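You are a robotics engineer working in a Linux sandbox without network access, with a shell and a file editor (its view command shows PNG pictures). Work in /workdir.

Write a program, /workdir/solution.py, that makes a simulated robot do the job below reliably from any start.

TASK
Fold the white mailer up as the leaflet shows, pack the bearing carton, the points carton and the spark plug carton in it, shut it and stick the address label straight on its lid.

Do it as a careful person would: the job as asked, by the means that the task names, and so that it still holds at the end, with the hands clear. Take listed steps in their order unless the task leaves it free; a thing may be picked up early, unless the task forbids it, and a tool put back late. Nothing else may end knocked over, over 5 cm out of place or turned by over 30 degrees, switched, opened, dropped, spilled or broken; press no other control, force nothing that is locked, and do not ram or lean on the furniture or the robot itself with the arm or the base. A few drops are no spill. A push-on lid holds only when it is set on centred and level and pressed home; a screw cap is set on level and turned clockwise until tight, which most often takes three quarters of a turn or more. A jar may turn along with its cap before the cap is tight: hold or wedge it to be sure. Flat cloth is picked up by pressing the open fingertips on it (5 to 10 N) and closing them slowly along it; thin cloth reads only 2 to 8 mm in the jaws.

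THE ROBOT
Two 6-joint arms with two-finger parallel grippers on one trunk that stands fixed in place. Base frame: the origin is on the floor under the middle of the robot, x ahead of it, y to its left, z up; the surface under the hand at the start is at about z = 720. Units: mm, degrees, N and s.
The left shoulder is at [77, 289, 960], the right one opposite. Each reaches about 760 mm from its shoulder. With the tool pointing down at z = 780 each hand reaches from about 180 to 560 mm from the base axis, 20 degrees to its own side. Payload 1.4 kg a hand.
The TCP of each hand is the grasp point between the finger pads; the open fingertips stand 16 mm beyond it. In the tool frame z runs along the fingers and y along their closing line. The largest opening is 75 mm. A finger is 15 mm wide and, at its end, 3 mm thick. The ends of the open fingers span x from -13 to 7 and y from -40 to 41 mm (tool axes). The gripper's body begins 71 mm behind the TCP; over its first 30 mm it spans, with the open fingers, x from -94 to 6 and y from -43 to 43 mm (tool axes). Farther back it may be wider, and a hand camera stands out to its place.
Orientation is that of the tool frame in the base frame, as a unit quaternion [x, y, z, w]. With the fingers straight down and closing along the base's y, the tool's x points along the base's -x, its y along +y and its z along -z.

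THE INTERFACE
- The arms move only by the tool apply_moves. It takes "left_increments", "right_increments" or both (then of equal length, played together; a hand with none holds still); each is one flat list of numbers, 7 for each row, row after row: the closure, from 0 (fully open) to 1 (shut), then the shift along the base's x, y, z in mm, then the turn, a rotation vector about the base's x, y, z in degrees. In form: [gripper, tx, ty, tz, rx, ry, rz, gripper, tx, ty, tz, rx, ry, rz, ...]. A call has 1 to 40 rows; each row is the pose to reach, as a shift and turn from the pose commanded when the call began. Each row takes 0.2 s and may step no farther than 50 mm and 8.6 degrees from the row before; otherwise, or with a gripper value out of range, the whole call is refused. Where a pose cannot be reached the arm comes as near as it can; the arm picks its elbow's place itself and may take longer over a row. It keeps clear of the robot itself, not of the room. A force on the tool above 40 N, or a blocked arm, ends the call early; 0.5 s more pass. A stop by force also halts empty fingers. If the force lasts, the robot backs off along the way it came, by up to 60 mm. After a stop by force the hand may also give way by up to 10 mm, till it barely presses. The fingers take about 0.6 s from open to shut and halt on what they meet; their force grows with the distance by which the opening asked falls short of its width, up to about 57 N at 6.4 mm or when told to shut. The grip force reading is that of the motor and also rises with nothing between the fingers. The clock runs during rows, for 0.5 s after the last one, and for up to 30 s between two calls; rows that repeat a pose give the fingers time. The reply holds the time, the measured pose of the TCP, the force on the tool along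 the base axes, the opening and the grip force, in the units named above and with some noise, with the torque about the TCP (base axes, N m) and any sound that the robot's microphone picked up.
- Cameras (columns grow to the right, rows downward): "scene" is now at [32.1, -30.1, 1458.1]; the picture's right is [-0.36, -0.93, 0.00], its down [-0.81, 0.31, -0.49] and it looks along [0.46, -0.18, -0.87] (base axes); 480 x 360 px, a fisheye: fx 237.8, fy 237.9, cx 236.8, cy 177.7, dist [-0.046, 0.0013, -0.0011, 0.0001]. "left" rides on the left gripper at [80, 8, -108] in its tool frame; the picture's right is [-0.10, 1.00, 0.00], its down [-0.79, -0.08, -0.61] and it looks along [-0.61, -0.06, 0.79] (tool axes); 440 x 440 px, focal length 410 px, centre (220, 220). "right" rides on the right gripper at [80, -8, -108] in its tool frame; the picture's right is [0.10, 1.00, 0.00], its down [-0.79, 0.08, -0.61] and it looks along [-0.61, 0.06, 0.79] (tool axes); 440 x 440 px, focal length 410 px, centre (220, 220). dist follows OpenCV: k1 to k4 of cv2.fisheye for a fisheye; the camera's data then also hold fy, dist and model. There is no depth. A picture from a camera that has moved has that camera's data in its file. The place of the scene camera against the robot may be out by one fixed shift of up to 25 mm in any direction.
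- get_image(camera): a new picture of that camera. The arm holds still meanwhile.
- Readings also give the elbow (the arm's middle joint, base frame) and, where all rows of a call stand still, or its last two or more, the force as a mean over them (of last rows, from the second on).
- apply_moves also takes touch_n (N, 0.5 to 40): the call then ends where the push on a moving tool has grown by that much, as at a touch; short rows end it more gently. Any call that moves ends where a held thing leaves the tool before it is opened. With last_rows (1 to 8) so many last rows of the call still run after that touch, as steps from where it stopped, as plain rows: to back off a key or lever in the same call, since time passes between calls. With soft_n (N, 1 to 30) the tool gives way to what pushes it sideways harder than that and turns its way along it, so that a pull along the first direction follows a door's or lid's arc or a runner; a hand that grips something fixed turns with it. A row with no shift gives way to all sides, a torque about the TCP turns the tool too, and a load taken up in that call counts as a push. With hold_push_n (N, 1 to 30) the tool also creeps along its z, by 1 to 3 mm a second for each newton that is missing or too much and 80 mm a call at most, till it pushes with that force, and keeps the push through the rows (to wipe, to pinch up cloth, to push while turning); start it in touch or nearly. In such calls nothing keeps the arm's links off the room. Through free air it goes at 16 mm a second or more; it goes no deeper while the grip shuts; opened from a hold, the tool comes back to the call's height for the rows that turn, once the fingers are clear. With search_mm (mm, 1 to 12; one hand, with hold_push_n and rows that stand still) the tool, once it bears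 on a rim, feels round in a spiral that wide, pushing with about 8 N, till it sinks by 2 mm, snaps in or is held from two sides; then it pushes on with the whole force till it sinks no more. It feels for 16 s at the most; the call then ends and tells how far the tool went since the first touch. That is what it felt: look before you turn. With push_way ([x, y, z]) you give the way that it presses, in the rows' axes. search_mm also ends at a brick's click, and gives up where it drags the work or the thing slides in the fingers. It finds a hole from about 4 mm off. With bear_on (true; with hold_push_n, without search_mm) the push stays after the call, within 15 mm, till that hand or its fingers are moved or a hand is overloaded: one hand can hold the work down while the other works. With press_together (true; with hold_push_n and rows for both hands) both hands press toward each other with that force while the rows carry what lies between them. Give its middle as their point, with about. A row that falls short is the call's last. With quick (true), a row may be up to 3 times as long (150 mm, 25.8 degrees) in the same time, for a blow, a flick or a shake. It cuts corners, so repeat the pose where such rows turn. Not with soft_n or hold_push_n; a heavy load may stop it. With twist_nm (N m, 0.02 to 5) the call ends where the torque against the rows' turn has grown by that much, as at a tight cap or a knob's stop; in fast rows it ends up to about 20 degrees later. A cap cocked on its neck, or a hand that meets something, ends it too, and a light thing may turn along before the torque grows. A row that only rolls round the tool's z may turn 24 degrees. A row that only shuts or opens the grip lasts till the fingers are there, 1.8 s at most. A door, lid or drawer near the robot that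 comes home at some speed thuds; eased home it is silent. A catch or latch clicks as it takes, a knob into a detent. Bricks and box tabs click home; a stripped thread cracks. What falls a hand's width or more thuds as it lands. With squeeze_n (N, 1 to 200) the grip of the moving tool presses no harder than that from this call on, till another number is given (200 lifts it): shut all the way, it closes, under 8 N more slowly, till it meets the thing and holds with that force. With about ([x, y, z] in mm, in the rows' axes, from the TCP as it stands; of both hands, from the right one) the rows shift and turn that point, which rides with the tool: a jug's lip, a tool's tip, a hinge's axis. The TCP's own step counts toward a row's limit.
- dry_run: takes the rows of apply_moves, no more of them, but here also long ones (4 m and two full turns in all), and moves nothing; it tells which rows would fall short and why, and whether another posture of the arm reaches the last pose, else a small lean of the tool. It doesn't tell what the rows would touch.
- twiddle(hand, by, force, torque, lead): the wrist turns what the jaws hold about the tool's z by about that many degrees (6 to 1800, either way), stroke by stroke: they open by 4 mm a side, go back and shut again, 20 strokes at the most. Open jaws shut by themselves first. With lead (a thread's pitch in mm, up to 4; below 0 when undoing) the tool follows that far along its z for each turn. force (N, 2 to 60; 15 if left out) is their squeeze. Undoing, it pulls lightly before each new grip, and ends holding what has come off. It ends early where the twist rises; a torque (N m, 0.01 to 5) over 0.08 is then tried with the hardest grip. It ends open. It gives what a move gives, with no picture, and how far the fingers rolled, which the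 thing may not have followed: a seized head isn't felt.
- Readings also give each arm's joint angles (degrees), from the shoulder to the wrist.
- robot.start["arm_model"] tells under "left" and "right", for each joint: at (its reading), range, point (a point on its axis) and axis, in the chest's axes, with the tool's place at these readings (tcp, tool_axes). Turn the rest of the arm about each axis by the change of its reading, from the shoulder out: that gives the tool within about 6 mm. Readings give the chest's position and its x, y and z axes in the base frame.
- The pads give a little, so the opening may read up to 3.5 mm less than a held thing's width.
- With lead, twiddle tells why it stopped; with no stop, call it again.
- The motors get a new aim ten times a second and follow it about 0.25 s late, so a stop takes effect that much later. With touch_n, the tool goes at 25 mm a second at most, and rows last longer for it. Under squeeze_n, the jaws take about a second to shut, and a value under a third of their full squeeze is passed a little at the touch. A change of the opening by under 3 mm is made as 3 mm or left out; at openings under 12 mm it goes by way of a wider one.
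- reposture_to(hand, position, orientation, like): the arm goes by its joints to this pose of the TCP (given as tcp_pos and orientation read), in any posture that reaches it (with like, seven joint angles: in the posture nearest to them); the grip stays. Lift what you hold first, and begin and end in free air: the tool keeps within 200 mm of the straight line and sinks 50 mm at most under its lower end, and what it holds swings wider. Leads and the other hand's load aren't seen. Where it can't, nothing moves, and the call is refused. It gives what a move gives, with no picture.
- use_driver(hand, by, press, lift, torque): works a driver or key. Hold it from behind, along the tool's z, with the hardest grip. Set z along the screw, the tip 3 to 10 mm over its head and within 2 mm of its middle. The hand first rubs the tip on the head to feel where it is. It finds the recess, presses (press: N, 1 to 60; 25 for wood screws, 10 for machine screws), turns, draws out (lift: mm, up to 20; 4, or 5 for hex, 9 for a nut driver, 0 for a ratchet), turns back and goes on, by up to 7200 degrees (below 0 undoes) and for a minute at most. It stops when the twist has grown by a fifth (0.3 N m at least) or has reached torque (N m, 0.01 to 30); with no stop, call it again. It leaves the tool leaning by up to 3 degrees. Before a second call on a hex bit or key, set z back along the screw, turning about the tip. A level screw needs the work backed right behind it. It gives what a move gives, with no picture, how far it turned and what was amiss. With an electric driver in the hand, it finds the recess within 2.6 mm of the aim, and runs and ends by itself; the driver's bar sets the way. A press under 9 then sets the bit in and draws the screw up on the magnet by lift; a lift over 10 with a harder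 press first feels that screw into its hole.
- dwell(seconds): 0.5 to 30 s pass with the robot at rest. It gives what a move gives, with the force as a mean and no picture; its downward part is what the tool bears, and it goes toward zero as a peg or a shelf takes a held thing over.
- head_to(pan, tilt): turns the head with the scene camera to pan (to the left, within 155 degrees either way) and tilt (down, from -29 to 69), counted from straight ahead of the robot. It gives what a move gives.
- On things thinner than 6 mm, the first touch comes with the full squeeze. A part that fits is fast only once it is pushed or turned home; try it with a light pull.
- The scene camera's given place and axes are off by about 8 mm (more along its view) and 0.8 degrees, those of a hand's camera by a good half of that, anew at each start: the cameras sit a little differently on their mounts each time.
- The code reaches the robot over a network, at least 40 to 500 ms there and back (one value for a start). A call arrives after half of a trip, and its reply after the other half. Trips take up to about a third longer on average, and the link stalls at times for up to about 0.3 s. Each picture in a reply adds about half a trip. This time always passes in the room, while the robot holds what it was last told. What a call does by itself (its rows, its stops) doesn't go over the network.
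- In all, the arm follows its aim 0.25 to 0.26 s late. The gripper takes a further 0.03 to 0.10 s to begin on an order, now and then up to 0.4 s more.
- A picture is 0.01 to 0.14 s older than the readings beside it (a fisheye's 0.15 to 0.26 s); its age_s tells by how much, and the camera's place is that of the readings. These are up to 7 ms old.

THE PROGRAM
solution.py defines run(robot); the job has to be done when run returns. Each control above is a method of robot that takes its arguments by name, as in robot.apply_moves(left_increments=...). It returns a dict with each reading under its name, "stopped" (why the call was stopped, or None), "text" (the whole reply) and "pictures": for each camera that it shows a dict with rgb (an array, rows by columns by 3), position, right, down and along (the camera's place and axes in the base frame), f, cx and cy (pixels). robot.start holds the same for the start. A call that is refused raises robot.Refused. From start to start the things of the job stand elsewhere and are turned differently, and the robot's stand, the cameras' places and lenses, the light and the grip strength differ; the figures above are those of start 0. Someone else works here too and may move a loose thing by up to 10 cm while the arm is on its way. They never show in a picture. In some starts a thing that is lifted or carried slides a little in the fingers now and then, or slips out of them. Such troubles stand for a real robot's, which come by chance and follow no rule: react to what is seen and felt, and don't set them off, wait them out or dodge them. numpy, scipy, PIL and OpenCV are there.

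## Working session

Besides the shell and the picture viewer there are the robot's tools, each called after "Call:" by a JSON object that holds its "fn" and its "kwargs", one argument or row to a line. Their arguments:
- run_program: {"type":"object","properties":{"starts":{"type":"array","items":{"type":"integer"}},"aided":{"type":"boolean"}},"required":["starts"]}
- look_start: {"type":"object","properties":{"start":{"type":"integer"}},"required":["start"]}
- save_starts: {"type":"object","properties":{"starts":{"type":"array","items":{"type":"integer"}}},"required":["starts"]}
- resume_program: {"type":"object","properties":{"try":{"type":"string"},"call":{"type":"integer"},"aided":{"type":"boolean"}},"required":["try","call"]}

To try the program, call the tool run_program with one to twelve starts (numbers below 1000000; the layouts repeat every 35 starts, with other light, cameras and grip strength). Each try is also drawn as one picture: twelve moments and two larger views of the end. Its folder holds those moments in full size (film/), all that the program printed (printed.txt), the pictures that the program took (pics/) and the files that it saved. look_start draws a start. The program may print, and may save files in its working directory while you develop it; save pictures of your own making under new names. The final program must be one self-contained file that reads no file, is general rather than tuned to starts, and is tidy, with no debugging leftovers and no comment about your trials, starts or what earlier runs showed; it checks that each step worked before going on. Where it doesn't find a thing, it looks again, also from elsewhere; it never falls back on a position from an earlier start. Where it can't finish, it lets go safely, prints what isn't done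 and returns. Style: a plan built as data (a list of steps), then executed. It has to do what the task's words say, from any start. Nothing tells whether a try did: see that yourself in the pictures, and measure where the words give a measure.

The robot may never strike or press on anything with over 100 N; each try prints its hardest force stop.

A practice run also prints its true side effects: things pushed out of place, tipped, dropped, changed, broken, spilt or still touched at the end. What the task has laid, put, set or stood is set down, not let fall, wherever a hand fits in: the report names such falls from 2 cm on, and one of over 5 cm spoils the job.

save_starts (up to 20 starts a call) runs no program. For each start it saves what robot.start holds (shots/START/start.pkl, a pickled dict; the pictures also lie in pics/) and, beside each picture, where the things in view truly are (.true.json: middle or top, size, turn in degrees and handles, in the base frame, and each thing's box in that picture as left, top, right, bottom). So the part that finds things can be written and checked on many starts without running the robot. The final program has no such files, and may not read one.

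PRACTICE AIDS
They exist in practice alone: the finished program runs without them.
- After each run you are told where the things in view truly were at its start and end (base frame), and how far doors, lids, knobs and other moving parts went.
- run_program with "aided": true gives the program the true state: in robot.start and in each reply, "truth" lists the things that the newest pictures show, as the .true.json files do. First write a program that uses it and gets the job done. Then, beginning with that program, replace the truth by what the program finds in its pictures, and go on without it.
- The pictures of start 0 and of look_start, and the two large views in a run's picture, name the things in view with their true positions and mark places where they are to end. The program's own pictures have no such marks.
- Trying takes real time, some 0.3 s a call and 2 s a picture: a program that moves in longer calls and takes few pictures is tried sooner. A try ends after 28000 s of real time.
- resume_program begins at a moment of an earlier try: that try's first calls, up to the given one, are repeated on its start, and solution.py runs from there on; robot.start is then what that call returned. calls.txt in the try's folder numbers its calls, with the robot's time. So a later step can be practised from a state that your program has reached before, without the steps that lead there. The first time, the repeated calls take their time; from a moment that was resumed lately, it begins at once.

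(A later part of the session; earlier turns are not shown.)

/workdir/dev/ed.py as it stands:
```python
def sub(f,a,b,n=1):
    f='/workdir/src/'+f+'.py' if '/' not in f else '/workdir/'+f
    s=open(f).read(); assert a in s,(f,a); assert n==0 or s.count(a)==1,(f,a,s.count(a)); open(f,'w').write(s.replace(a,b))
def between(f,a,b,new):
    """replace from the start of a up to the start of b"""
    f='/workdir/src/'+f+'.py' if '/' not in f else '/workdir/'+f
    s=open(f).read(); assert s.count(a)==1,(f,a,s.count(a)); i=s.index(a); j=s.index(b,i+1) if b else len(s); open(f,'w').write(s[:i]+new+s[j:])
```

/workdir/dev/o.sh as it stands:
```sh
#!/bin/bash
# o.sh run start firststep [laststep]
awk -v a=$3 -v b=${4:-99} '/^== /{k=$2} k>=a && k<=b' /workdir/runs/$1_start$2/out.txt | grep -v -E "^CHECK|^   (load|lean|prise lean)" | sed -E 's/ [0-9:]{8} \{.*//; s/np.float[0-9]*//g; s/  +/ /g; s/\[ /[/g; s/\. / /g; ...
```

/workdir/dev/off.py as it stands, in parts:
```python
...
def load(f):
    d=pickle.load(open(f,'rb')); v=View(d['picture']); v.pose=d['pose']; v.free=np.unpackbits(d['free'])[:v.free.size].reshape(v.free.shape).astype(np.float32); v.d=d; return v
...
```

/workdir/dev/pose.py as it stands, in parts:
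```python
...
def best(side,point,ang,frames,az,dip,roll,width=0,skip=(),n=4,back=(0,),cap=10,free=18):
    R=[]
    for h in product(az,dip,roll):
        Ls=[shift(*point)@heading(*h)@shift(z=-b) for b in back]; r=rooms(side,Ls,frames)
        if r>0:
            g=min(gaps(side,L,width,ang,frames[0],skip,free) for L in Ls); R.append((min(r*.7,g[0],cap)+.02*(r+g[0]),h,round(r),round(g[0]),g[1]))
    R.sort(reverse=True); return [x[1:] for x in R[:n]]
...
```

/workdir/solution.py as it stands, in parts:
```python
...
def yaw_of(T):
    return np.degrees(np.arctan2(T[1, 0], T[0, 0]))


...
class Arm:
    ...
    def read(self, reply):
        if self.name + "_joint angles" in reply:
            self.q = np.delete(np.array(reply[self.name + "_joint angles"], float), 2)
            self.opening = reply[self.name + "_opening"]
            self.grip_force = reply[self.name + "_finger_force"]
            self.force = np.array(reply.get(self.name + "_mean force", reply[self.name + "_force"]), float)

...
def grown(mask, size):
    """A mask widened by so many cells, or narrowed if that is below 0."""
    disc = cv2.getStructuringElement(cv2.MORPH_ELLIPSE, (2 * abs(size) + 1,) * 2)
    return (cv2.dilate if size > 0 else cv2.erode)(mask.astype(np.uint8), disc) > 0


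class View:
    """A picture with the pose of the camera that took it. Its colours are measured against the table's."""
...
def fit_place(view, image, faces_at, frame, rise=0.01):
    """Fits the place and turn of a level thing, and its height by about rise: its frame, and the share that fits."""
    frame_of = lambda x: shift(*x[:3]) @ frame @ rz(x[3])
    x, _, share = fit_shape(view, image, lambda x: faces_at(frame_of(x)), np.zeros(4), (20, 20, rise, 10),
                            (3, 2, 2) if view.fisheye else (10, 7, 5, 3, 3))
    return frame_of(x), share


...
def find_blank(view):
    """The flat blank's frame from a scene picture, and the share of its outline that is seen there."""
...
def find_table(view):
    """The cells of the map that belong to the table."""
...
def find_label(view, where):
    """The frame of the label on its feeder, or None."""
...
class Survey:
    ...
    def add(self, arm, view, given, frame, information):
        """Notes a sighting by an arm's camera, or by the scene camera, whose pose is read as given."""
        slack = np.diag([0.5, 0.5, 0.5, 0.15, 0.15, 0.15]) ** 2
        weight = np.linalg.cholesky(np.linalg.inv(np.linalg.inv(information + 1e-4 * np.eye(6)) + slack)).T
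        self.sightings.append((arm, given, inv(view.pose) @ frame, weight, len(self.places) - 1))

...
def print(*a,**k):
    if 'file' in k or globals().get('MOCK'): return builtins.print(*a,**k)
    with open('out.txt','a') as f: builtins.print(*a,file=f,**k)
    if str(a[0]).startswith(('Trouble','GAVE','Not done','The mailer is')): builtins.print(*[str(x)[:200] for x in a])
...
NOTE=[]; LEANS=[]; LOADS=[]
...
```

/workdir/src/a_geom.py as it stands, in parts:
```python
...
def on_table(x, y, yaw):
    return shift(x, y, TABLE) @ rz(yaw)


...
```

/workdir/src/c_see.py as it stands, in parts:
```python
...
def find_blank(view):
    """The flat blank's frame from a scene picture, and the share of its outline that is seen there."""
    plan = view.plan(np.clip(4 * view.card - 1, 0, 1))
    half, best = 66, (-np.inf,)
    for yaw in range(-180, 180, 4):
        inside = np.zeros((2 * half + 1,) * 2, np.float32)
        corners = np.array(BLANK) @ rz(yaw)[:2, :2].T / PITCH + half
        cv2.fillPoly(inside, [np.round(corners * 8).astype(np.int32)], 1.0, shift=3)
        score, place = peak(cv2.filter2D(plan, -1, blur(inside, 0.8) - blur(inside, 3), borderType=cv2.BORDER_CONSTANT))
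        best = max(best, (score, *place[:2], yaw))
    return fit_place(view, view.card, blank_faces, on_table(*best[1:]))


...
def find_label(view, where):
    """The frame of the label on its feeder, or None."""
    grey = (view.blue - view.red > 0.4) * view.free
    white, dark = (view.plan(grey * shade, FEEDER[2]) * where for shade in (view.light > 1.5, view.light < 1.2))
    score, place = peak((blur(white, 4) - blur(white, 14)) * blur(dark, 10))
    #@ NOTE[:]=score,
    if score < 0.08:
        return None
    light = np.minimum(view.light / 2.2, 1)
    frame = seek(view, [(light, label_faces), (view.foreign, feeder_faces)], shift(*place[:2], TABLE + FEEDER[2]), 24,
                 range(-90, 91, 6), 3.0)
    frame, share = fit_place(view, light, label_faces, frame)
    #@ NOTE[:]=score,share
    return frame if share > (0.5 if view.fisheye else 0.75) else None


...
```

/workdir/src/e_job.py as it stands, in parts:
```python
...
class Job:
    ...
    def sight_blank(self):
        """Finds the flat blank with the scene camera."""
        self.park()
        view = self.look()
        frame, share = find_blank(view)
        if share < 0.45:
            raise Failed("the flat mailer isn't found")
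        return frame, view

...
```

View /workdir/v/a.png

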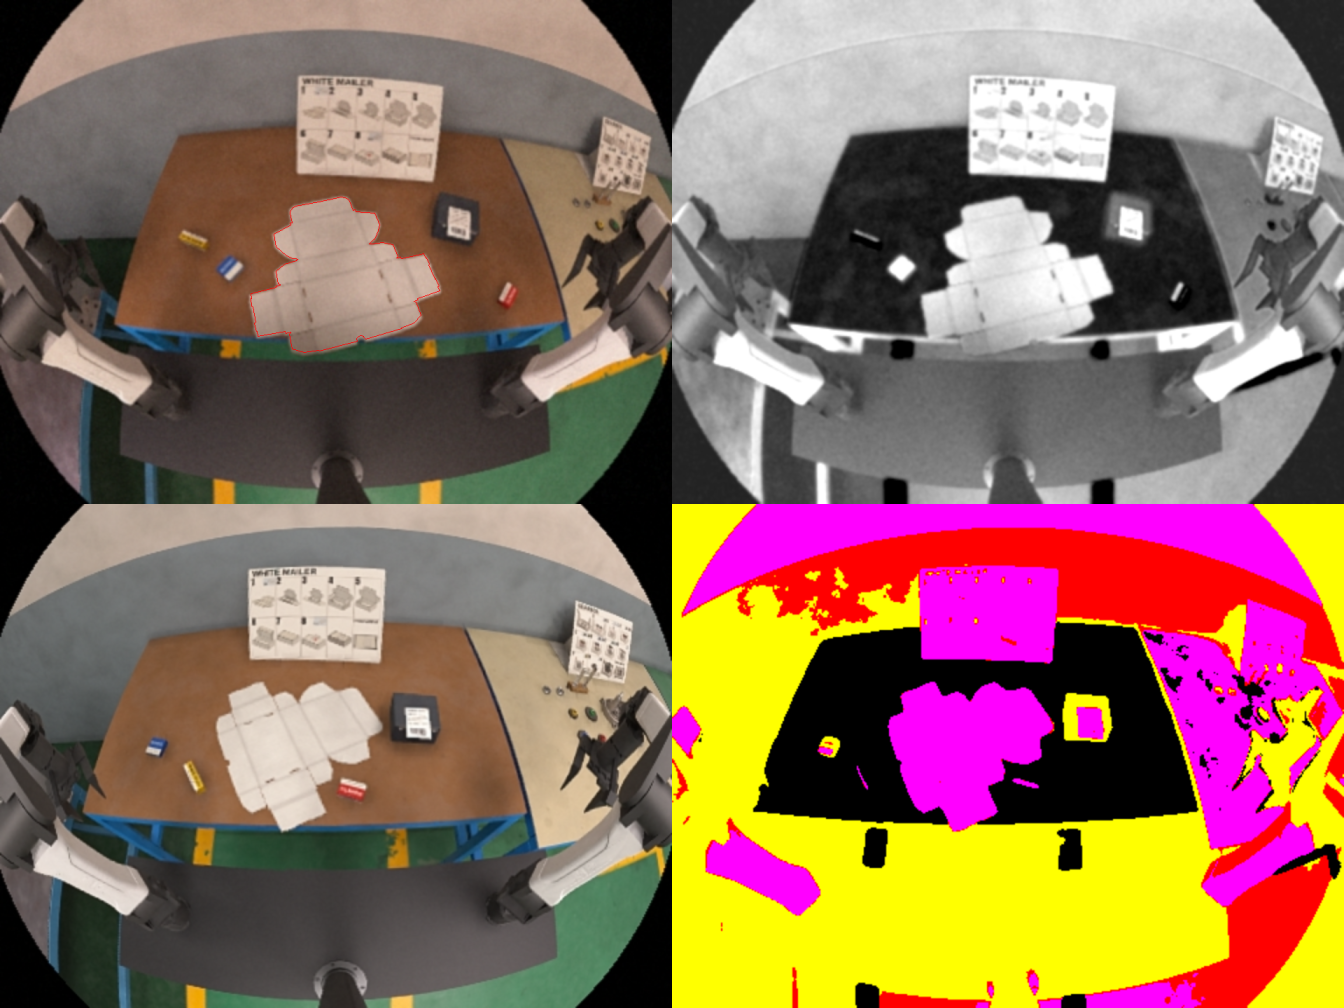

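```bash
cd /workdir && cat > /tmp/t2.py <<'E'
MOCK=1
exec(open('/workdir/solution.py').read())
import glob
seen=set()
for f in sorted(glob.glob('/workdir/runs/*/v_0005_scene.pkl'))[::-1]:
    st=f.split('/')[3].split('start')[1]
    if st in seen: continue
    d=pickle.load(open(f,'rb'))
    if 'address label' not in d['truth']: continue
    seen.add(st)
    v=View(d['picture']); v.free=np.unpackbits(d['free'])[:v.free.size].reshape(v.free.shape).astype(np.float32)
    fr,s=find_blank(v); t=d['truth']['white mailer']
    f2,s2=fit_place(v,v.card,blank_faces,fr,25.)
    where=grown(find_table(v),-4)
    L=find_label(v,where); n=list(NOTE); tl=d['truth']['address label']
    print(st,'blank %.2f -> %.2f dz %.0f'%(s,s2,f2[2,3]-720),(fr[:2,3]-t['centre'][:2]).round(),'label',np.round(n,2).tolist(),None if L is None else np.r_[L[:2,3]-tl['centre'][:2],(yaw_of(L)-tl['yaw']+45)%90-45].round())
E
python3 /tmp/t2.py; ls shots | wc -l; cat src/h_label.py
```

```text
7 blank 0.41 -> 0.88 dz 18 [ 21. -12.] label [0.23, 0.54] [ 20. -13.  -1.]
5 blank 0.65 -> 0.96 dz 15 [-14.  -5.] label [0.24, 0.61] [-13. -12.  -4.]
22 blank 0.48 -> 1.00 dz 30 [23.  3.] label [0.23, 0.49] None
2 blank 0.98 -> 1.00 dz 5 [15. 15.] label [0.23, 1.0] [14. 13. -1.]
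16 blank 0.75 -> 0.96 dz 10 [28. 28.] label [0.22, 0.85] [37. 29.  0.]
15 blank 0.69 -> 0.92 dz 14 [4. 9.] label [0.24, 0.97] [3. 3. 0.]
13 blank 0.84 -> 0.84 dz 4 [16.  1.] label [0.23, 1.0] [10. -1.  0.]
12 blank 0.82 -> 0.99 dz 11 [-12.   1.] label [0.23, 0.7] [-8. -1. -1.]
10 blank 0.59 -> 1.00 dz 17 [-6. 14.] label [0.24, 0.95] [-8.  7.  0.]
6 blank 0.98 -> 1.00 dz -2 [11. -5.] label [0.23, 0.89] [13. -3.  2.]
21 blank 0.92 -> 0.93 dz 5 [ 9. -9.] label [0.23, 0.72] [ 11. -10.   1.]
17 blank 0.90 -> 0.94 dz 10 [  3. -10.] label [0.22, 0.84] [  6. -12.  -2.]
14 blank 0.87 -> 0.88 dz 2 [-27.  -8.] label [0.23, 0.97] [-23.  -7.   1.]
0 blank 0.69 -> 0.85 dz 11 [16.  9.] label [0.24, 0.62] [22.  3. -1.]
18 blank 0.88 -> 1.00 dz 9 [-9. 11.] label [0.24, 0.86] [-9.  8. -0.]
8 blank 0.98 -> 0.98 dz 7 [10.  7.] label [0.23, 0.99] [ 7.  5. -1.]
3 blank 0.76 -> 1.00 dz 12 [ 8. 23.] label [0.24, 0.82] [11. 18.  1.]
27 blank 0.79 -> 1.00 dz 12 [ 1. 23.] label [0.23, 0.96] [ 8. 16.  1.]
20 blank 0.98 -> 0.98 dz 7 [-2. 26.] label [0.22, 0.74] [ 3. 24.  0.]
11 blank 1.00 -> 1.00 dz 4 [12.  5.] label [0.22, 0.93] [12.  4.  0.]
35
# ---------------------------------------------------------------- the label

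PINCHED = 14.0                  # the length of the label's free end that is taken between the fingers
PEEL = ((3, 12, 4), (8, 25, 10), (16, 38, 15), (20, 52, 15), (15, 70, 15), (0, 90, 10))      # ahead, up, more dip
LABEL_PLACE = (17, -4)


def at_label(dip, slant):
    """Jaws over and under a strip that runs along x and dips; they point along it, but for slant."""
    return ry(dip) @ tool((0, 0, 0), (cos(slant), sin(slant), 0), (0, -1, 0))


def laying(job, slant, angle, height=0):
    """The pose at which the label's far end lies on the lid and the rest of it rises at an angle."""
    free = LABEL[0] - PINCHED - 4
    far_end = job.frame @ shift(LABEL_PLACE[0], LABEL_PLACE[1] + LABEL[0] / 2, LID) @ rz(90)
    return far_end @ shift(-free * cos(angle), 0, free * sin(angle) + height) @ at_label(28, slant)


def peel_label(job, arm):
    """Takes the label by its free end and peels it off the feeder. Gives the slant of the fingers on it."""
    def path(label, dip, slant):
        pose = lambda x, z, more=0: label @ shift(PINCHED - LABEL[0] / 2 + x, 0, z) @ at_label(dip + more, slant)
        return [pose(-42, 30), pose(-22, 3), pose(0, 0)] + [pose(*step) for step in PEEL]

    def merit(dip, slant):
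        room = arm.room(*path(job.label, dip, slant), laying(job, slant, 5), laying(job, slant, 38, 30))
        return min(room, 5) - (dip - 30) / 8 - abs(slant - 5) / 20

    job.label = job.find(find_label, "label")
    dip, slant = max(product(range(30, 56, 5), range(-15, 56, 10)), key=lambda choice: merit(*choice))
    job.swing_to(arm, Way(path(job.label, dip, slant)[0], OPEN))
    job.rig.settle(arm)
    view = job.look(arm)
    light = np.minimum(view.light / 2.2, 1)
    seen = max((fit_place(view, light, label_faces, seek(view, [(light, label_faces)], shift(z=z) @ job.label, 14, (-4, 0, 4), 2.0), 6.0)
                for z in (-6, 0, 6)), key=lambda fit: fit[1])
    #@ print('   label',dip,slant,(seen[0]-job.label)[:3,3],round(yaw_of(seen[0])-yaw_of(job.label),1),round(seen[1],2))
    if seen[1] < 0.6:
        raise Moved("the label isn't where it was")
    _, before, grasp, *peel = path(seen[0], dip, slant)
    job.rig.move({arm: [Way(before, 26)]}, 60)
    job.rig.settle(arm)
    job.rig.move({arm: [grasp]}, 30)
    job.rig.settle(arm)
    #@ brief(job,'at label',arm,arm.name)
    job.rig.grip(arm, 0)
    job.rig.wait(1)
    job.rig.move({arm: peel}, 30)
    #@ brief(job,'peeled',arm,arm.name)
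    return slant


def stick_label(job, arm):
    """Lays the label on the lid from its far end on; the other hand presses it down."""
    helper = job.other(arm)
    dab = lambda y, height=0: shift(LABEL_PLACE[0], LABEL_PLACE[1] + y, LID + height) @ heading(-15, 58, 180)
    slant = peel_label(job, arm)
    job.locate()
    job.swing_to(arm, laying(job, slant, 38, 55))
    job.confirm()
    job.rig.move({arm: [laying(job, slant, 38, 55), laying(job, slant, 38, 12)]})
    job.rig.settle(arm, within=0.5)
    #@ brief(job,'above',arm,arm.name)
    for angle in (38, 30, 20, 10, 5):
        job.rig.move({arm: [laying(job, slant, angle)]}, 30)
        job.rig.settle(arm, tries=2)
    job.swing(helper, Way(shift(-135, 10, 25) @ dab(24), 0))
    job.move(helper, dab(24, 20), dab(24, 6))
    job.rig.settle(helper)
    job.move(helper, dab(24), Way(push=(0, 0, -7)), speed=30)
    #@ brief(job,'pressed',helper,helper.name)
    job.rig.grip(arm, 6)
    away = [shift(*rotate(job.frame, way)) @ laying(job, slant, 5) for way in ((0, -15, 5), (0, -35, 15), (110, -45, 60))]
    job.rig.move({arm: away[:2]}, 20)
    job.rig.move({arm: away[2:]})
    job.stand_off(arm)
    job.move(helper, SLACK, dab(24, 25))
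    for y, width in product((36, 18, 0, -18, -36), (0, 40)):
        pose = lambda height: shift(LABEL_PLACE[0], LABEL_PLACE[1] + y, LID + height) @ heading(60, 80, 180)
        job.move(helper, Way(pose(14), width), pose(2), Way(push=-7 * UP), SLACK, pose(14), speed=60)
    job.move(helper, pose(60))
    job.stand_off(helper)


def label_is_on(job, arm):
    """Whether the label's print is seen on the lid, and lies straight."""
    over = lambda dip: Way(shift(-20, -10 + 2 * (dip - 105), LID + 80) @ heading(90, dip, 180), OPEN)
    job.swing(arm, over(job.handiest(arm, (105, 95, 85, 75), lambda dip: [over(dip)])))
    view = job.look(arm)
    job.stand_off(arm)
    x, y = np.meshgrid(np.arange(-75, 75, 0.5), np.arange(-52, 52, 0.5))
    uv = view.project(apply(job.frame, np.stack([x, y, 0 * x + LID], -1)))
    light = sample(view.light, uv)
    ink = (light < 0.92 * blur(light, 5)) & grown(sample(view.free, uv) > 0.99, -12)
    if ink.sum() < 400:
        return False
    lines = lambda a: np.square(np.histogram(y[ink] * cos(a) - x[ink] * sin(a), np.arange(-90.25, 90))[0]).sum()
    skew = max(np.arange(-30, 30, 0.5), key=lines)
    #@ print('   ink',ink.sum(),skew,x[ink].mean(),y[ink].mean())
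    return abs(skew) < 8
```

```bash
cd /workdir/dev && python3 - <<'E'
from ed import *
sub('c_see','''    return fit_place(view, view.card, blank_faces, on_table(*best[1:]))
''','''    frame = fit_place(view, view.card, blank_faces, on_table(*best[1:]))[0]
    return frame, fit_place(view, view.card, blank_faces, frame, 25.0)[1]
''')
sub('c_see','(0.5 if view.fisheye else 0.75)','(0.3 if view.fisheye else 0.75)')
sub('e_job','if share < 0.45:','if share < 0.55:')
E
cd ..; dev/o.sh 097 12 2; echo; dev/o.sh 097 16 2; tail -8 runs/097_start16/moves.txt | cut -c1-260
```

```text
== 2 lay the mailer ready
[69] at [463 -90] 2.4 share 1.00 err [-10.3 0.7 0.4]
 aside bearing carton [555.7 319.4 720 ] 152 -> [440 380] 20 left 10 52
 close look bearing carton [-0.4 -0.3 1.6] -8.6 ((0.7488618), (1.0))
 gripped 11 51.8 11.4
[109] at [463 -90] 2.4 share 1.00 err [-10.4 0.7 0.4]
 aside spark plug carton [315.7 237.3 720 ] 87 -> [340 420] 40 left 12 24
 close look spark plug carton [-0.8 -4.3 3.3] -0.1 ((0.5067876), (0.8439716312056738))
 gripped 11 23.2 13.5
 [131] STOP stopped in row 10 (left hand): the held thing left the tool; the commanded pose is now the measured one
 stop dev ('l', array([-1.7, 1.3, -1.1, 0.4, 0.4, 3.5]), array([8., 5]), array([7., 26., 125., 28., 90., -38]))
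Trouble as I tried to lay the mailer ready: the spark plug carton isn't in the fingers.
GAVE UP lay the mailer ready
[143] failed l [-100.6 514.8 18.1] F[0.8 -0.3 -0.7] w0 | bW=0 LbE=0 LfE=0 Llidwing=0 lid=0 Rlidwing=0 tuck=0 | [473, -91, 721] yaw 2 tilt 0

== 2 lay the mailer ready
[65] at [416 150] 156.1 share 0.99 err [2.6 6.8 1.1]
 aside bearing carton [424.1 316.4 720 ] 77 -> [440 360] 20 left 10 52
 close look bearing carton [-5.6 -6.3 4.3] -4.8 ((0.60890853), (0.5702479338842975))
 gripped 11 51.8 11.8
[105] at [410 144] 155.6 share 1.00 err [-2.5 1.5 0.6]
 aside points carton [480.4 -193 720 ] 77 -> [420 -320] 0 right 11 40
 close look points carton [-1.8 -3.1 1.1] -4.3 ((0.50130266), (1.0))
 gripped 11 39.1 11.9
[142] at [410 145] 155.6 share 1.00 err [-2.6 1.5 0.6]
[158] dragged l [58.6 -35.7 5.7] F[-2.3 -3.8 7.1] w0 g44 
[159] dragged r [-140.1 155.2 3.8] F[0.8 1.3 7.5] w0 g44 
[164] at [402 134] 170.8 share 0.98 err [-2.1 1.8 0.8]
[181] dragged l [27.3 -56.2 6 ] F[-3.5 -3.3 7.8] w0 g44 
[182] dragged r [-93.3 202.1 3.9] F[4.1 2.4 7.2] w0 g45 
[187] at [394 123] -176.7 share 1.00 err [-2.4 1.5 0.3]
[205] dragged l [-0.1 -61.4 5.8] F[-4.8 -2.3 8.3] w0 g44 
[206] dragged r [-90 213 3.3] F[5.6 1.3 8.5] w0 g45 
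[211] at [384 106] -157.2 share 0.99 err [-2.8 1.8 0.8]
[228] dragged l [-43.1 -55 5.8] F[-5.1 -0.6 7.6] w0 g44 
[229] dragged r [-11.2 231.5 4.2] F[5.5 -0.8 7.7] w0 g44 
[234] at [384 87] -140.4 share 0.99 err [-2.3 1.7 0.6]
[250] dragged l [-88.6 -39.7 5.8] F[-4.1 1 7.4] w0 g45 
[251] dragged r [43.3 217.6 3.8] F[2.7 -1.5 8.5] w0 g44 
[256] at [383 68] -124.2 share 0.99 err [-2 1.9 0.8]
 [267] STOP stopped in row 2 (right hand): the force on the tool passed its limit at 40 N (the readings are from after the stop); the commanded pose is now the measured o
 stop dev ('l', array([0.9, 2.1, 3.3, 6.3, -1.2, 0.7]), array([67., 11]), array([19., 43., 104., 16., 95., 16])) ('r', array([-1.7, 3.1, -1.9, -2.6, 2.2, -1.5]), array([2
Trouble as I tried to lay the mailer ready: a move was cut short: stopped in row 2 (right hand): the force on the tool passed its limit at 40 N (the readings are from aft
GAVE UP lay the mailer ready
[271] failed l [-128.1 -1.8 4.5] F[0.1 -1.1 2 ] w0 r [109.4 159.9 2.4] F[-0.6 0.5 -0 ] w0 | bW=0 LbE=0 LfE=0 LinW=0 LoutW=0 LWtop=0 lid=0 RbE=0 RinW=0 Rlidwing=0 RoutW=0 
253 r want[573.  88. 210.] miss[ 1. -0.  0.] push[0. 0. 0.] w0 g45 dq[-0. -1.  1.  1. -1. -1.]
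254 l want[-332. -338.  210.] miss[-0.  0. -1.] push[0. 0. 0.] w0 g45 dq[-0. -1. -1.  1. -1. -1.]
257 l want[-140.   20.   48.] miss[ 2. -1.  1.] push[0. 0. 0.] w0 g45 dq[ 0.  1. -0. -1.  1.  0.]
258 r want[130. 100.  48.] miss[ 2. -3. -3.] push[0. 0. 0.] w0 g44 dq[ 0.  1.  1. -1.  1.  1.]
259 l want[-140.   20.    9.] miss[ 4. -9. -3.] push[0. 0. 0.] w0 g44 dq[ 0.  1.  0. -2.  1.  0.] r want[130. 100.   9.] miss[ 7. -5. -4.] push[0. 0. 0.] w0 g44 dq[ 0.  1.  0. -2.  1.  1.]
264 l want[-140.   20.    3.] miss[-1.  2.  2.] push[ 0.  0. -7.] w0 g44 dq[-0.  3.  2.  1.  0. -0.] r want[130. 100.   3.] miss[-3.  1.  2.] push[ 0.  0. -7.] w0 g44 dq[-0.  3.  2.  1.  0.  0.]
265 l want[-137.   14.    3.] miss[1. 5. 4.] push[ 1.5 -3.7 -7. ] w0 g44 dq[0. 2. 3. 7. 0. 0.] r want[123. 120.   3.] miss[  3. -11.   1.] push[-1.   3.5 -7. ] w0 g45 dq[-2.  3. -1. -3.  4. -2.]
266 l want[-134.    8.    3.] miss[1. 1. 3.] push[ 2.  -3.7 -7. ] w0 g44 dq[ 0.  2.  3.  6. -1.  0.] r want[115. 140.   3.] miss[ 2. -6.  1.] push[-1.3  4.6 -7. ] w0 g44 dq[-1.  3. -1. -3.  4. -2.]
```

```bash
cd /workdir && cat src/f_fold.py
```

```text
# ---------------------------------------------------------------- folding

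OUT, BACK = np.array([-1.0, 0, 0]), np.array([0, 1.0, 0])


def prise(job, arm, panel, reach, along, leans, camera, angle):
    """Lifts a panel's edge off the table: one finger stands behind its crease, the other closes on its edge."""
    hinge, behind = crease(panel, {}), 9
    span = min(reach + behind + 10, OPEN + 4)

    def leaning(lean, a, span=None, height=0):
        chord = np.array([reach * cos(a) + behind, reach * sin(a) - CARD])
        return (hinge @ shift(-behind, along, CARD / 2 + height + 5 * abs(sin(lean)))
                @ ry(-np.degrees(np.arctan2(chord[1], chord[0])))
                @ tool(((span or np.linalg.norm(chord)) / 2, 0, 0), (0, sin(lean), -cos(lean)), (0, camera, 0)))

    lean = job.handiest(arm, leans, lambda lean: [leaning(lean, 0), leaning(lean, angle)])
    pose = partial(leaning, lean)
    press, squeeze = between(abs(lean), ((0, 30, 28), (20, 22, 17), (38, 19, 15)))
    squeeze += 3 * job.setbacks

    def push(down, lift):
        standing = rotate(hinge, (0, (down - lift) * sin(lean / 3.5), -down))
        return np.r_[standing + lift * UP, np.cross(rotate(hinge, (-(reach + behind) / 2, 0, 0)), standing - lift * UP)]

    job.swing(arm, Way(pose(0, span, 80), span - 4))
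    job.confirm()
    #@ job.look(arm)
    job.move(arm, pose(0, span, 8))
    job.rig.settle(arm)
    job.move(arm, pose(0, span), Way(push=push(press / 1.8, -press / 4)), speed=25)
    job.move(arm, Way(pose(0, reach + behind + 3), reach + behind - 4), speed=25, squeeze_n=squeeze)
    job.rig.grip(arm, 0, squeeze)
    #@ brief(job,'caught',arm,'')
    if arm.opening > 0.7 * reach:
        job.move(arm, *[Way(pose(a), push=push(press, 3)) for a in steps(0, angle, 6)], speed=25)
        job.rig.wait(8)
    lifted = arm.opening > 0.7 * reach
    #@ brief(job,'prised',arm,'','fW','Llidwing','LinW','LWtop','RinW','RWtop')
    job.move(arm, Way(push=push(8, 0)), speed=50)
    job.rig.grip(arm, span - 4)
    job.move(arm, SLACK, pose(angle * 0.75, span, 12), pose(angle / 3, span, 60), speed=50)
    job.stand_off(arm)
    if not lifted:
        raise Failed("the edge slipped from the finger")
    job.angles[panel.replace("left", arm.name)] = 0.56 * (angle - 9)


def prise_side(job, arm):
    prise(job, arm, "left inner", 59.2, 0, (-20,), 1, 44)


def prise_front(job, arm):
    prise(job, arm, "front", 61, -45, (0,), -1, 33)


def prise_wing(job, arm):
    prise(job, arm, "left wing", 52.2, -188, range(-18, -39, -4), 1, 36)


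def hold_down(job, arm, point, width, lean, force=19):
    """Holds the mailer down at a point of its floor with a hand whose fingers run down along lean."""
    along = np.r_[lean, -np.sqrt(1 - np.dot(lean, lean))]
    aside = -unit(np.r_[lean, 0])
    pose = lambda height, back=0: tool(np.r_[point, height] + back * aside, along, aside)
    job.swing(arm, Way(pose(100, 20), width))
    job.confirm()
    job.move(arm, pose(55), pose(14, -6))
    job.rig.settle(arm)
    job.move(arm, pose(5), Way(push=force * np.r_[0.4 * along[:2], -1]), speed=40)
    job.confirm()
    return lambda: job.move(arm, SLACK, pose(20, 3), pose(70, 40), pose(120, 55), shift(x=-210) @ pose(130, 55))


def hold_floor(job, arm, x):
    """Holds a mailer whose front and back walls stand down by its floor, with shut fingers."""
    pose = lambda height=0: shift(x, 0, 3 + height) @ heading(60, 57, 150)
    job.swing(arm, Way(pose(10) @ shift(z=-130), 0))
    job.confirm()
    job.move(arm, pose(10) @ shift(z=-130), pose(10))
    job.rig.settle(arm)
    job.move(arm, pose(), Way(push=(1, 1, -17)), speed=40)
    job.confirm()
    return lambda: job.move(arm, SLACK, pose(10), pose(10) @ shift(z=-130))


def fold_front(job, arm, top=150):
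    """Raises the front wall with a finger under its edge, and creases it by bending it well past upright."""
    hinge = crease("front", {})

    def fork(a, out=0, height=0, width=None):
        tilt, reach, usual = between(a, ((15, 30, 50, 24), (70, 14, 50, 24), (80, 14, 48, 28), (110, 14, 41, 40)))
        along = unit((-sin(tilt), np.interp(a, (15, 35, 80, 105, 125), (0, -0.3, -0.2, 0.35, 0.7)), -cos(tilt)))
        point = apply(ry(-a), (61, -45, -1.4)) + 11 * along if a < 90 - tilt else apply(ry(-a), (reach, -45, -1.4))
        return Way(hinge @ by_finger(tool(point + [out, 0, height], along, (0, -1, 0)), (1, 0, 0), width or usual), width or usual)

    def pushing(a):
        return Way(fork(a).tip, fork(a).width, rotate(hinge @ ry(-a), np.interp(a, (20, 140), (3.5, 6.5)) * UP))

    release = hold_down(job, job.other(arm), (-58, 55), OPEN, (sin(42), 0))
    first = np.clip(job.angles["front"], 11, 100)
    job.swing(arm, fork(first, 16, 60, 24 + first / 4))
    #@ job.look(arm)
    job.move(arm, fork(first, 16, 0, 24 + first / 4))
    job.rig.settle(arm)
    job.move(arm, fork(first, 12, -3), fork(first, 0, -3), pushing(first + 9), speed=30)
    #@ job.assume=lambda s:{'front':20+s*(top-20)}; TOUCH.add('front')
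    job.follow(arm, *map(pushing, (*steps(first + 9, top, 10), top)), most=8)
    #@ brief(job,'front',arm,'','fW')
    job.rig.wait(10)
    #@ job.assume=lambda s:{'front':top-s*(top-80)}
    job.move(arm, *[Way(fork(a).tip, fork(a).width, (0, 0, 0)) for a in steps(top, 92, 12)], speed=60)
    #@ job.assume={'front':85}
    job.move(arm, fork(88, width=12), fork(74, width=6), speed=40)
    #@ brief(job,'eased',arm,'','fW')
    job.move(arm, fork(82, 8, width=22), fork(82, 8, 70, 22))
    job.angles["front"] = 84
    release()
    job.stand_off(*job.arms)


def fold_back(job, arm, top=152):
    """The back wall has no free edge, so it is raised by the lid's left wing."""
    helper = job.other(arm)
    #@ job.assume={'front':93}; TOUCH.update(['left wing','lid']); K=('fW','bW','lid','Llidwing')

    def angles(a):
        return {"back": a, "left wing": np.interp(a, (0, 45, 90, 125), (28, 22, 10, -12)),
                "lid": np.interp(a, (0, 15, 45, 60, 138, 165), (0, 11, 11, 7, 7, -30))}

    def jaws(a, point, dip, skew, width):
        """The jaws round the wing, with the lower finger's tip at a point of the lid's frame."""
        lid = folded("lid", angles(a))
        along = rotate(lid, (cos(skew) * cos(dip), sin(skew), -cos(skew) * sin(dip)))
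        normal = rotate(lid, (sin(dip), 0, cos(dip)))
        return by_finger(tool(apply(lid, point), along, np.cross(along, normal)), -normal, width - 3)

    def fork(a):
        x, y, z, dip, skew, width = (np.interp(a, (4, 15, 35, 56), values) for values in (
            (-92, -90, -90, -90), (198, 196, 190, 184), (-6, -4, -3, -2), (38, 32, 24, 22), (20, 15, 0, -22), (28, 22, 16, 14)))
        return Way(jaws(a, (x, y, z), dip, skew, width), width, rotate(rx(a), 2.8 * UP))

    pinch = lambda a, dip=None: jaws(a, (-90, 184, -1), angles(a)["left wing"] if dip is None else dip, -22, 3)

    def raised(a):
        radial = rotate(rx(a + 4), BACK)
        return Way(pinch(a), 0, rotate(rx(a + 4), 3.2 * UP) - np.interp(a, (56, 75, 95), (0, 2, 11)) * radial, loose=radial)

    def lowered(a, share=1.0, dip=None):
        return Way(pinch(a, dip), 0, share * np.array([0, -0.8, -np.interp(a, (100, 138), (11, 7))]), loose=UP)

    release = hold_down(job, helper, (5, 0), OPEN, (0, sin(38)))
    #@ job.assume={'front':93,'left wing':14}
    entry = [jaws(0, (x, y, z), dip, 20, 30) for x, y, z, dip in (
        (-156, 184, 2.5, 50), (-134, 186, 2.5, 48), (-122, 188, 2.5, 46), (-114, 190, 3, 42), (-106, 193, 4, 40),
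        (-99, 196, 5, 38), (-94, 198, 6, 38))]
    job.swing(arm, Way(shift(z=60) @ entry[0], 30))
    #@ job.look(arm)
    job.move(arm, shift(z=3) @ entry[0])
    job.rig.settle(arm)
    job.move(arm, *entry[:2], speed=30)
    #@ brief(job,'under',arm,'',*K); job.assume=None
    job.follow(arm, *entry[2:], speed=40)
    #@ job.assume=lambda s:{'front':93,**angles(56*s)}
    job.follow(arm, *map(fork, [*steps(0, 16, 4), *steps(16, 56, 7)]), most=5)
    #@ job.assume={'front':93,**angles(56)}
    job.move(arm, Way(pinch(56), 8), speed=40)
    job.rig.grip(arm, 0, 30)
    arm.extra = np.zeros(3)
    #@ brief(job,'pinch',arm,'',*K); job.assume=lambda s:{'front':93,**angles(56+39*s)}
    job.follow(arm, *map(raised, steps(56, 95, 7)), most=2)
    #@ job.assume={'front':93,**angles(95)}
    release()
    #@ job.assume=lambda s:{'front':93,**angles(95+43*s)}
    job.follow(arm, *map(lowered, steps(95, 138, 6.5)), most=2)
    #@ brief(job,'138',arm,'',*K); job.assume={'front':93,**angles(138)}

    def presser(a, force=0, height=0):
        point = apply(folded("back", {"back": a}), (-45, 61.5 + 50, -1 - height))
        return Way(tool(point, (sin(35), -0.15, -cos(35)), OUT), 0, force * unit((0, -0.5 * sin(a), -1)))

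    job.angles.update(angles(138))
    job.swing(helper, Way(shift(-110, 0, 60) @ presser(138, height=40).tip, 0))
    job.move(helper, presser(138, height=25))
    job.move(helper, presser(138, 5), speed=40)
    #@ job.assume=lambda s:{'front':93,**angles(138+(top-138)*s)}; TOUCH.add('back')
    pressed = *steps(138, top, 5), top, top
    job.rig.follow(job.placed({arm: [Way(pinch(a), push=(0, 0, np.interp(a, (138, 155), (-4, 2)))) for a in pressed],
                               helper: [presser(a, 9) for a in pressed]}), most=3)
    job.rig.wait(10)
    #@ brief(job,'pressed',helper,'',*K); job.assume=lambda s:{'front':93,**angles(top+(138-top)*s)}
    job.rig.move(job.placed({arm: [lowered(138)], helper: [presser(138)]}), speed=40)
    #@ job.assume={'front':93,**angles(138)}
    job.move(helper, presser(138, height=25), shift(-170, 0, 80) @ presser(138, height=25).tip)
    #@ job.assume=lambda s:{'front':93,**angles(138-55*s)}
    job.move(arm, lowered(125, 0.7, -8), lowered(110, 0.5, -4), lowered(100, 0.3, -2), lowered(92, 0.2, 0), lowered(83, 0, 0), speed=60)
    #@ brief(job,'returned',arm,'',*K); job.assume={'front':85,'back':83}
    job.move(arm, SLACK)
    job.rig.grip(arm, 26)
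    job.draw_back(arm, 75, speed=60)
    job.angles.update(back=85, lid=0)
    job.stand_off(*job.arms)


STANDING = {"front": 90, "back": 90}


EAR_SWEEPS = {      # the ear's angle, how far out and how high on it the fingers push, and their heading
    "left back ear": ((-72, 54, 28, 6, 52, 120), (-30, 46, 26, 2, 46, 100), (20, 42, 20, -2, 40, 85), (50, 42, 16, 10, 38, 95),
                      (80, 42, 14, 26, 35, 110), (110, 42, 13, 41, 32, 118), (135, 42, 13, 50, 34, 122), (165, 42, 13, 62, 33, 126)),
    "left front ear": ((-65, 44, 16, 50, 65, 70), (-10, 44, 10, 58, 58, 80), (15, 44, 11, 58, 50, 68), (35, 44, 12, 50, 50, 75),
                       (60, 44, 14, 35, 53, 80), (85, 44, 15, 12, 56, 68), (110, 42, 16, -4, 60, 30), (135, 42, 16, -14, 58, 5),
                       (165, 42, 14, -26, 52, -20))}


def fold_ear(job, arm, name):
    """Sweeps an ear into the mailer with shut fingers, low down, where the push hardly tilts its wall."""
    wall, (first, *_, top) = name.split()[1], [row[0] for row in EAR_SWEEPS[name]]

    def stick(a, back=0):
        reach, height, *turns = between(a, EAR_SWEEPS[name])
        point = apply(folded(name, {wall: 86, name: a}), (-100 - reach, (62 + height) * (1 if wall == "back" else -1), -5))
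        return shift(*point) @ heading(*turns) @ shift(z=-back)

    #@ K=('LfE','LbE','RfE','RbE','bW','fW'); sd=arm.name; nm=name.replace('left',sd); TOUCH.add(nm); base=dict(job.assume)
    job.move(arm, Way(stick(first, 60), 0), stick(first))
    for a in steps(first, top, 15):
        #@ job.assume={**base,nm:max(base[nm],a-8)}
        job.follow(arm, stick(a), most=5)
        if np.linalg.norm(arm.extra) > 4.5 and gap(arm.tip, arm.wanted)[0] > 15:
            raise Failed("the %s ear jams" % wall)
    job.rig.wait(8)
    #@ brief(job,name[5:],arm,'',*K); job.assume=lambda s:{**base,nm:max(95,top-s*(top-70))}
    job.move(arm, *[Way(stick(a), push=(0, 0, 0)) for a in steps(top, 70, 20)])
    #@ job.assume={**base,nm:95}
    job.move(arm, stick(70, 80))


WALL_GRIPS = {      # on the flat blank: the grip, and the push that it takes there to hold the wall upright
    "front": (tool((-68, -100, CARD / 2), (sin(22), cos(22), 0), OUT), 4.0),
    "back": (tool((-90, 184, CARD / 2), (cos(22), -sin(22), 0), -BACK), 1.8)}


def set_wall(job, arm, name, first, last):
    """Takes the front wall by its top, or the back wall by the lid's wing, and turns it from about first to last."""
    grasp, force = WALL_GRIPS[name]
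    pose = lambda a, back=0: folded(name, {name: a}) @ grasp @ shift(z=-back)
    #@ K=('LfE','LbE','RfE','RbE','bW','fW','lid','Llidwing'); TOUCH.add(name); base=dict(job.assume); job.assume={**base,name:first}
    job.swing(arm, Way(pose(first, 75), 70))
    job.move(arm, pose(first))
    job.rig.grip(arm, 0, 20)
    #@ brief(job,'gripped',arm,'',*K); job.assume=lambda s:{**base,name:first+s*(last-first)}
    job.follow(arm, *[Way(pose(a), push=rotate(folded(name, {name: a}), np.interp(a, (76, 94), (0, force)) * UP))
                      for a in (*steps(first, last, 6), last)], most=force / 2)
    job.rig.wait(4)
    #@ brief(job,'righted',arm,'',*K); job.assume={**base,name:min(last,90)}
    job.angles[name] = min(last, 90)
    job.move(arm, Way(pose(job.angles[name]), push=(0, 0, 0)))
    job.rig.grip(arm, 40)
    job.draw_back(arm, 75)


def fold_ears(job, arm):
    #@ job.assume=dict(job.angles)
    release = hold_floor(job, job.other(arm), -12)
    free = job.angles.get(job.other(arm).name + " outer", 0) < 45
    job.swing(arm, Way(shift(-190, 110, 130) @ heading(6, 52, 120), 0))
    fold_ear(job, arm, "left back ear")
    fold_ear(job, arm, "left front ear")
    job.angles.update({arm.name + " front ear": 92, arm.name + " back ear": 92})
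    if free:
        for name in STANDING:       # folding an ear pushes its wall out
            set_wall(job, arm, name, 76, 94)
    release()
    job.stand_off(*job.arms)
    #@ brief(job,'ears',arm,'scene','LfE','LbE','RfE','RbE','bW','fW')


def fold_side(job, arm):
    """Raises the side wall at the arm's side, rolls it over the ears and presses it down till its tabs click."""
    def jaws(x, z, tilt, lean, width, y=0):
        """The inner finger's tip is at x, y and z; with a tilt, the outer finger's is lower."""
        T = tool((x, y, z), (sin(tilt) * cos(lean), sin(lean), -cos(tilt) * cos(lean)), -BACK)
        return T @ shift(0, np.sign(T[:3, 1] @ OUT) * width / 2, 0)

    def pushing(outer, top, inner, reach, force, drag=0.0):
        panel = folded("left inner", {"left outer": outer, "left top": top, "left inner": inner})
        x, _, z = apply(panel, (-171 - reach, 0, -2))
        tilt, lean, width = between(outer, ((0, 45, 0, 0), (20, 42, 2, 0), (50, 35, 14, 20), (90, 25, 28, 52)))
        return Way(jaws(x, z, tilt, lean, width), width, rotate(panel, (-drag, 0, force)))

    def astride(z, force):
        x, tilt = between(z, ((20, -90, 0), (26, -79, 5), (32, -70, 10), (40, -63, 16), (50, -59, 22), (70, -58, 25)))
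        width = (x + 105) / cos(tilt)
        return Way(jaws(x, z, tilt, 28, width), width, (np.interp(z, (25, 55), (0, 3.5)), 0.25 * force, -force))

    def lying(force):
        """With the wall between its fingers, the hand leans so far that its body lies on the wall's top."""
        return Way(jaws(-91, 14, 0, 50, 18, 28), push=(0, 0, -force, 70 * force, 0, 0))

    def finger():
        return apply(inv(job.frame) @ arm.tip, [(0, -arm.opening / 2, 0), (0, arm.opening / 2, 0)])[:, ::2].dot(
            np.diag([arm.side, 1])).max(0)

    #@ K=[k.replace('L',arm.name[0].upper()) for k in ('LoutW','LWtop','LinW','bW','fW')]; sd=arm.name; TOUCH.update([sd+' inner',sd+' outer',sd+' top'])
    #@ A=lambda f,t,i:{k.replace('left',sd):v for k,v in {**STANDING,'left outer':f,'left top':t,'left inner':i,'left front ear':90,'left back ear':90}.items()}; job.assume=A(0,0,19)
    entry = lambda x, height=0: Way(jaws(x, 4 + height, 45, 0, 0), 0)
    first = job.angles.get(job.other(arm).name + " outer", 0) < 45
    release = hold_floor(job, job.other(arm), -40 if first else -14)
    job.swing(arm, entry(-245, 80))
    job.move(arm, entry(-245, 4))
    job.rig.settle(arm)
    job.move(arm, entry(-213), speed=40)
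    #@ job.assume=lambda s:A(90*s,5,25)
    job.follow(arm, *[pushing(a, 5, 25, np.interp(a, (40, 90), (32, 20)), 2.2) for a in (0, 5, *range(10, 91, 10))], most=4)
    #@ brief(job,'up',arm,'',*K); job.assume=A(90,15,32)
    job.move(arm, pushing(90, 5, 25, 14, 3))
    job.move(job.other(arm), Way(push=(6, 1, -18)))
    for force in np.arange(7, 18, 1.5):
        job.move(arm, pushing(90, 15, 32, 14, force, 1.5), speed=30)
        job.rig.wait()
        #@ brief(job,'%.1f %s'%(force,finger()),arm,'',*K)
        if finger()[0] > -80 or globals().get("MOCK"):
            break
    else:
        raise Failed("the side wall doesn't roll")
    force, z = 5.0, 78.0
    #@ job.assume=None
    for _ in range(25):
        job.move(arm, astride(z - 7, force), speed=40)
        job.rig.wait()
        sunk, z = z - finger()[1], finger()[1]
        force = np.clip(force + (6 - sunk) / 5, 3, 14)
        #@ brief(job,'%.1f %s'%(force,finger()),arm,'',*K)
        if z < 28 or globals().get('MOCK') and _>6:
            break
    job.move(job.other(arm), Way(push=(1, 1, -17)))
    #@ job.assume=A(90,80,100)
    job.move(arm, Way(jaws(-90, 27, 0, 28, 20), 20, (0, 0, 0)), Way(jaws(-91, 27, 0, 50, 18, 28), 18), speed=40)
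    job.rig.settle(arm)
    #@ brief(job,'leant',arm,arm.name+' scene',*K)
    job.rig.heard = ""
    for force, squeeze in ((15, 8), (20, 10), (24, 13), (27, 18)):
        job.move(arm, lying(force), speed=40)
        #@ job.rig.wait(); brief(job,'press%d'%force,arm,'',*K)
        job.rig.grip(arm, 0, squeeze)
        job.rig.wait()
        #@ brief(job,'squeeze%d'%squeeze,arm,arm.name,*K)
        if "click" in job.rig.heard:
            break
    else:
        raise Failed("the side wall's tabs don't click")
    job.move(arm, lying(force + 5), speed=40)
    job.rig.wait(3)
    #@ brief(job,'more',arm,'',*K)
    job.move(arm, SLACK)
    job.rig.grip(arm, 30)
    job.move(arm, jaws(-85, 30, 0, 50, 30, 28), jaws(-85, 110, 0, 40, 30, 0))
    job.angles.update({arm.name + " outer": 90, arm.name + " top": 80, arm.name + " inner": 100})
    #@ job.assume=None
    release()
    job.stand_off(*job.arms)
```

```bash
cd /workdir && for s in 16 10 5 2; do echo "--- $s"; grep -A1 "STOP.*40 N" runs/097_start$s/out.txt | cut -c1-60,150-420; cat runs/097_start$s/printed.txt | cut -c1-200; done; sed -n '262,272p' runs/097_start16/calls.txt | cut -c1-250
```

```text
--- 16
   [267] STOP stopped in row 2 (right hand): the force on the is now the measured one
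   stop dev ('l', array([ 0.9,  2.1,  3.3,  6.3, -1.2,  0.7]1, -1.9, -2.6,  2.2, -1.5]), array([27.,  3.]), array([ 26.,  45., 100.,  16.,  97.,  24.]))
Trouble as I tried to lay the mailer ready: a move was cut short: stopped in row 2 (right hand): the force on the tool passed its limit at 40 N (the readings are from after the stop); the commanded po
GAVE UP lay the mailer ready
--- 10
   [363] STOP stopped in row 1 (left hand): the force on the is now the measured one
   stop dev ('l', array([-0.7,  6.8,  3. , -1.5, -7.1, -0.6]
Trouble as I tried to lift the front wall's edge: a move was cut short: stopped in row 1 (left hand): the force on the tool passed its limit at 40 N (the readings are from after the stop); the command
GAVE UP lift the front wall's edge
--- 5
   [758] STOP stopped (left hand): the force on the tool pashe measured one
[759] press27 l [-95.1  35.9  26.4] F[-1.9 -3.8  9.5] w12 g4
Trouble as I tried to fold the right ears in: a pose is out of reach: row 1 (row 1: the arm can't take that pose from this posture; short by 24.0 mm and 4.0 degrees).
GAVE UP fold the right ears in
--- 2
   [899] STOP stopped in row 1 (left hand): the force on the is now the measured one
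   stop dev ('r', array([-2.5,  2.2, -0.9, -3.1,  3.8,  0. ]
Trouble as I tried to roll the right wall over: a move was cut short: stopped in row 1 (left hand): the force on the tool passed its limit at 40 N (the readings are from after the stop); the commanded
GAVE UP roll the right wall over
262 501.3 s dwell
263 502.2 s apply_moves
264 504.1 s apply_moves
265 505.2 s apply_moves
266 506.3 s apply_moves
267 507.7 s apply_moves
268 508.9 s dwell
269 509.1 s get_image
270 509.5 s get_image
271 509.8 s get_image
```

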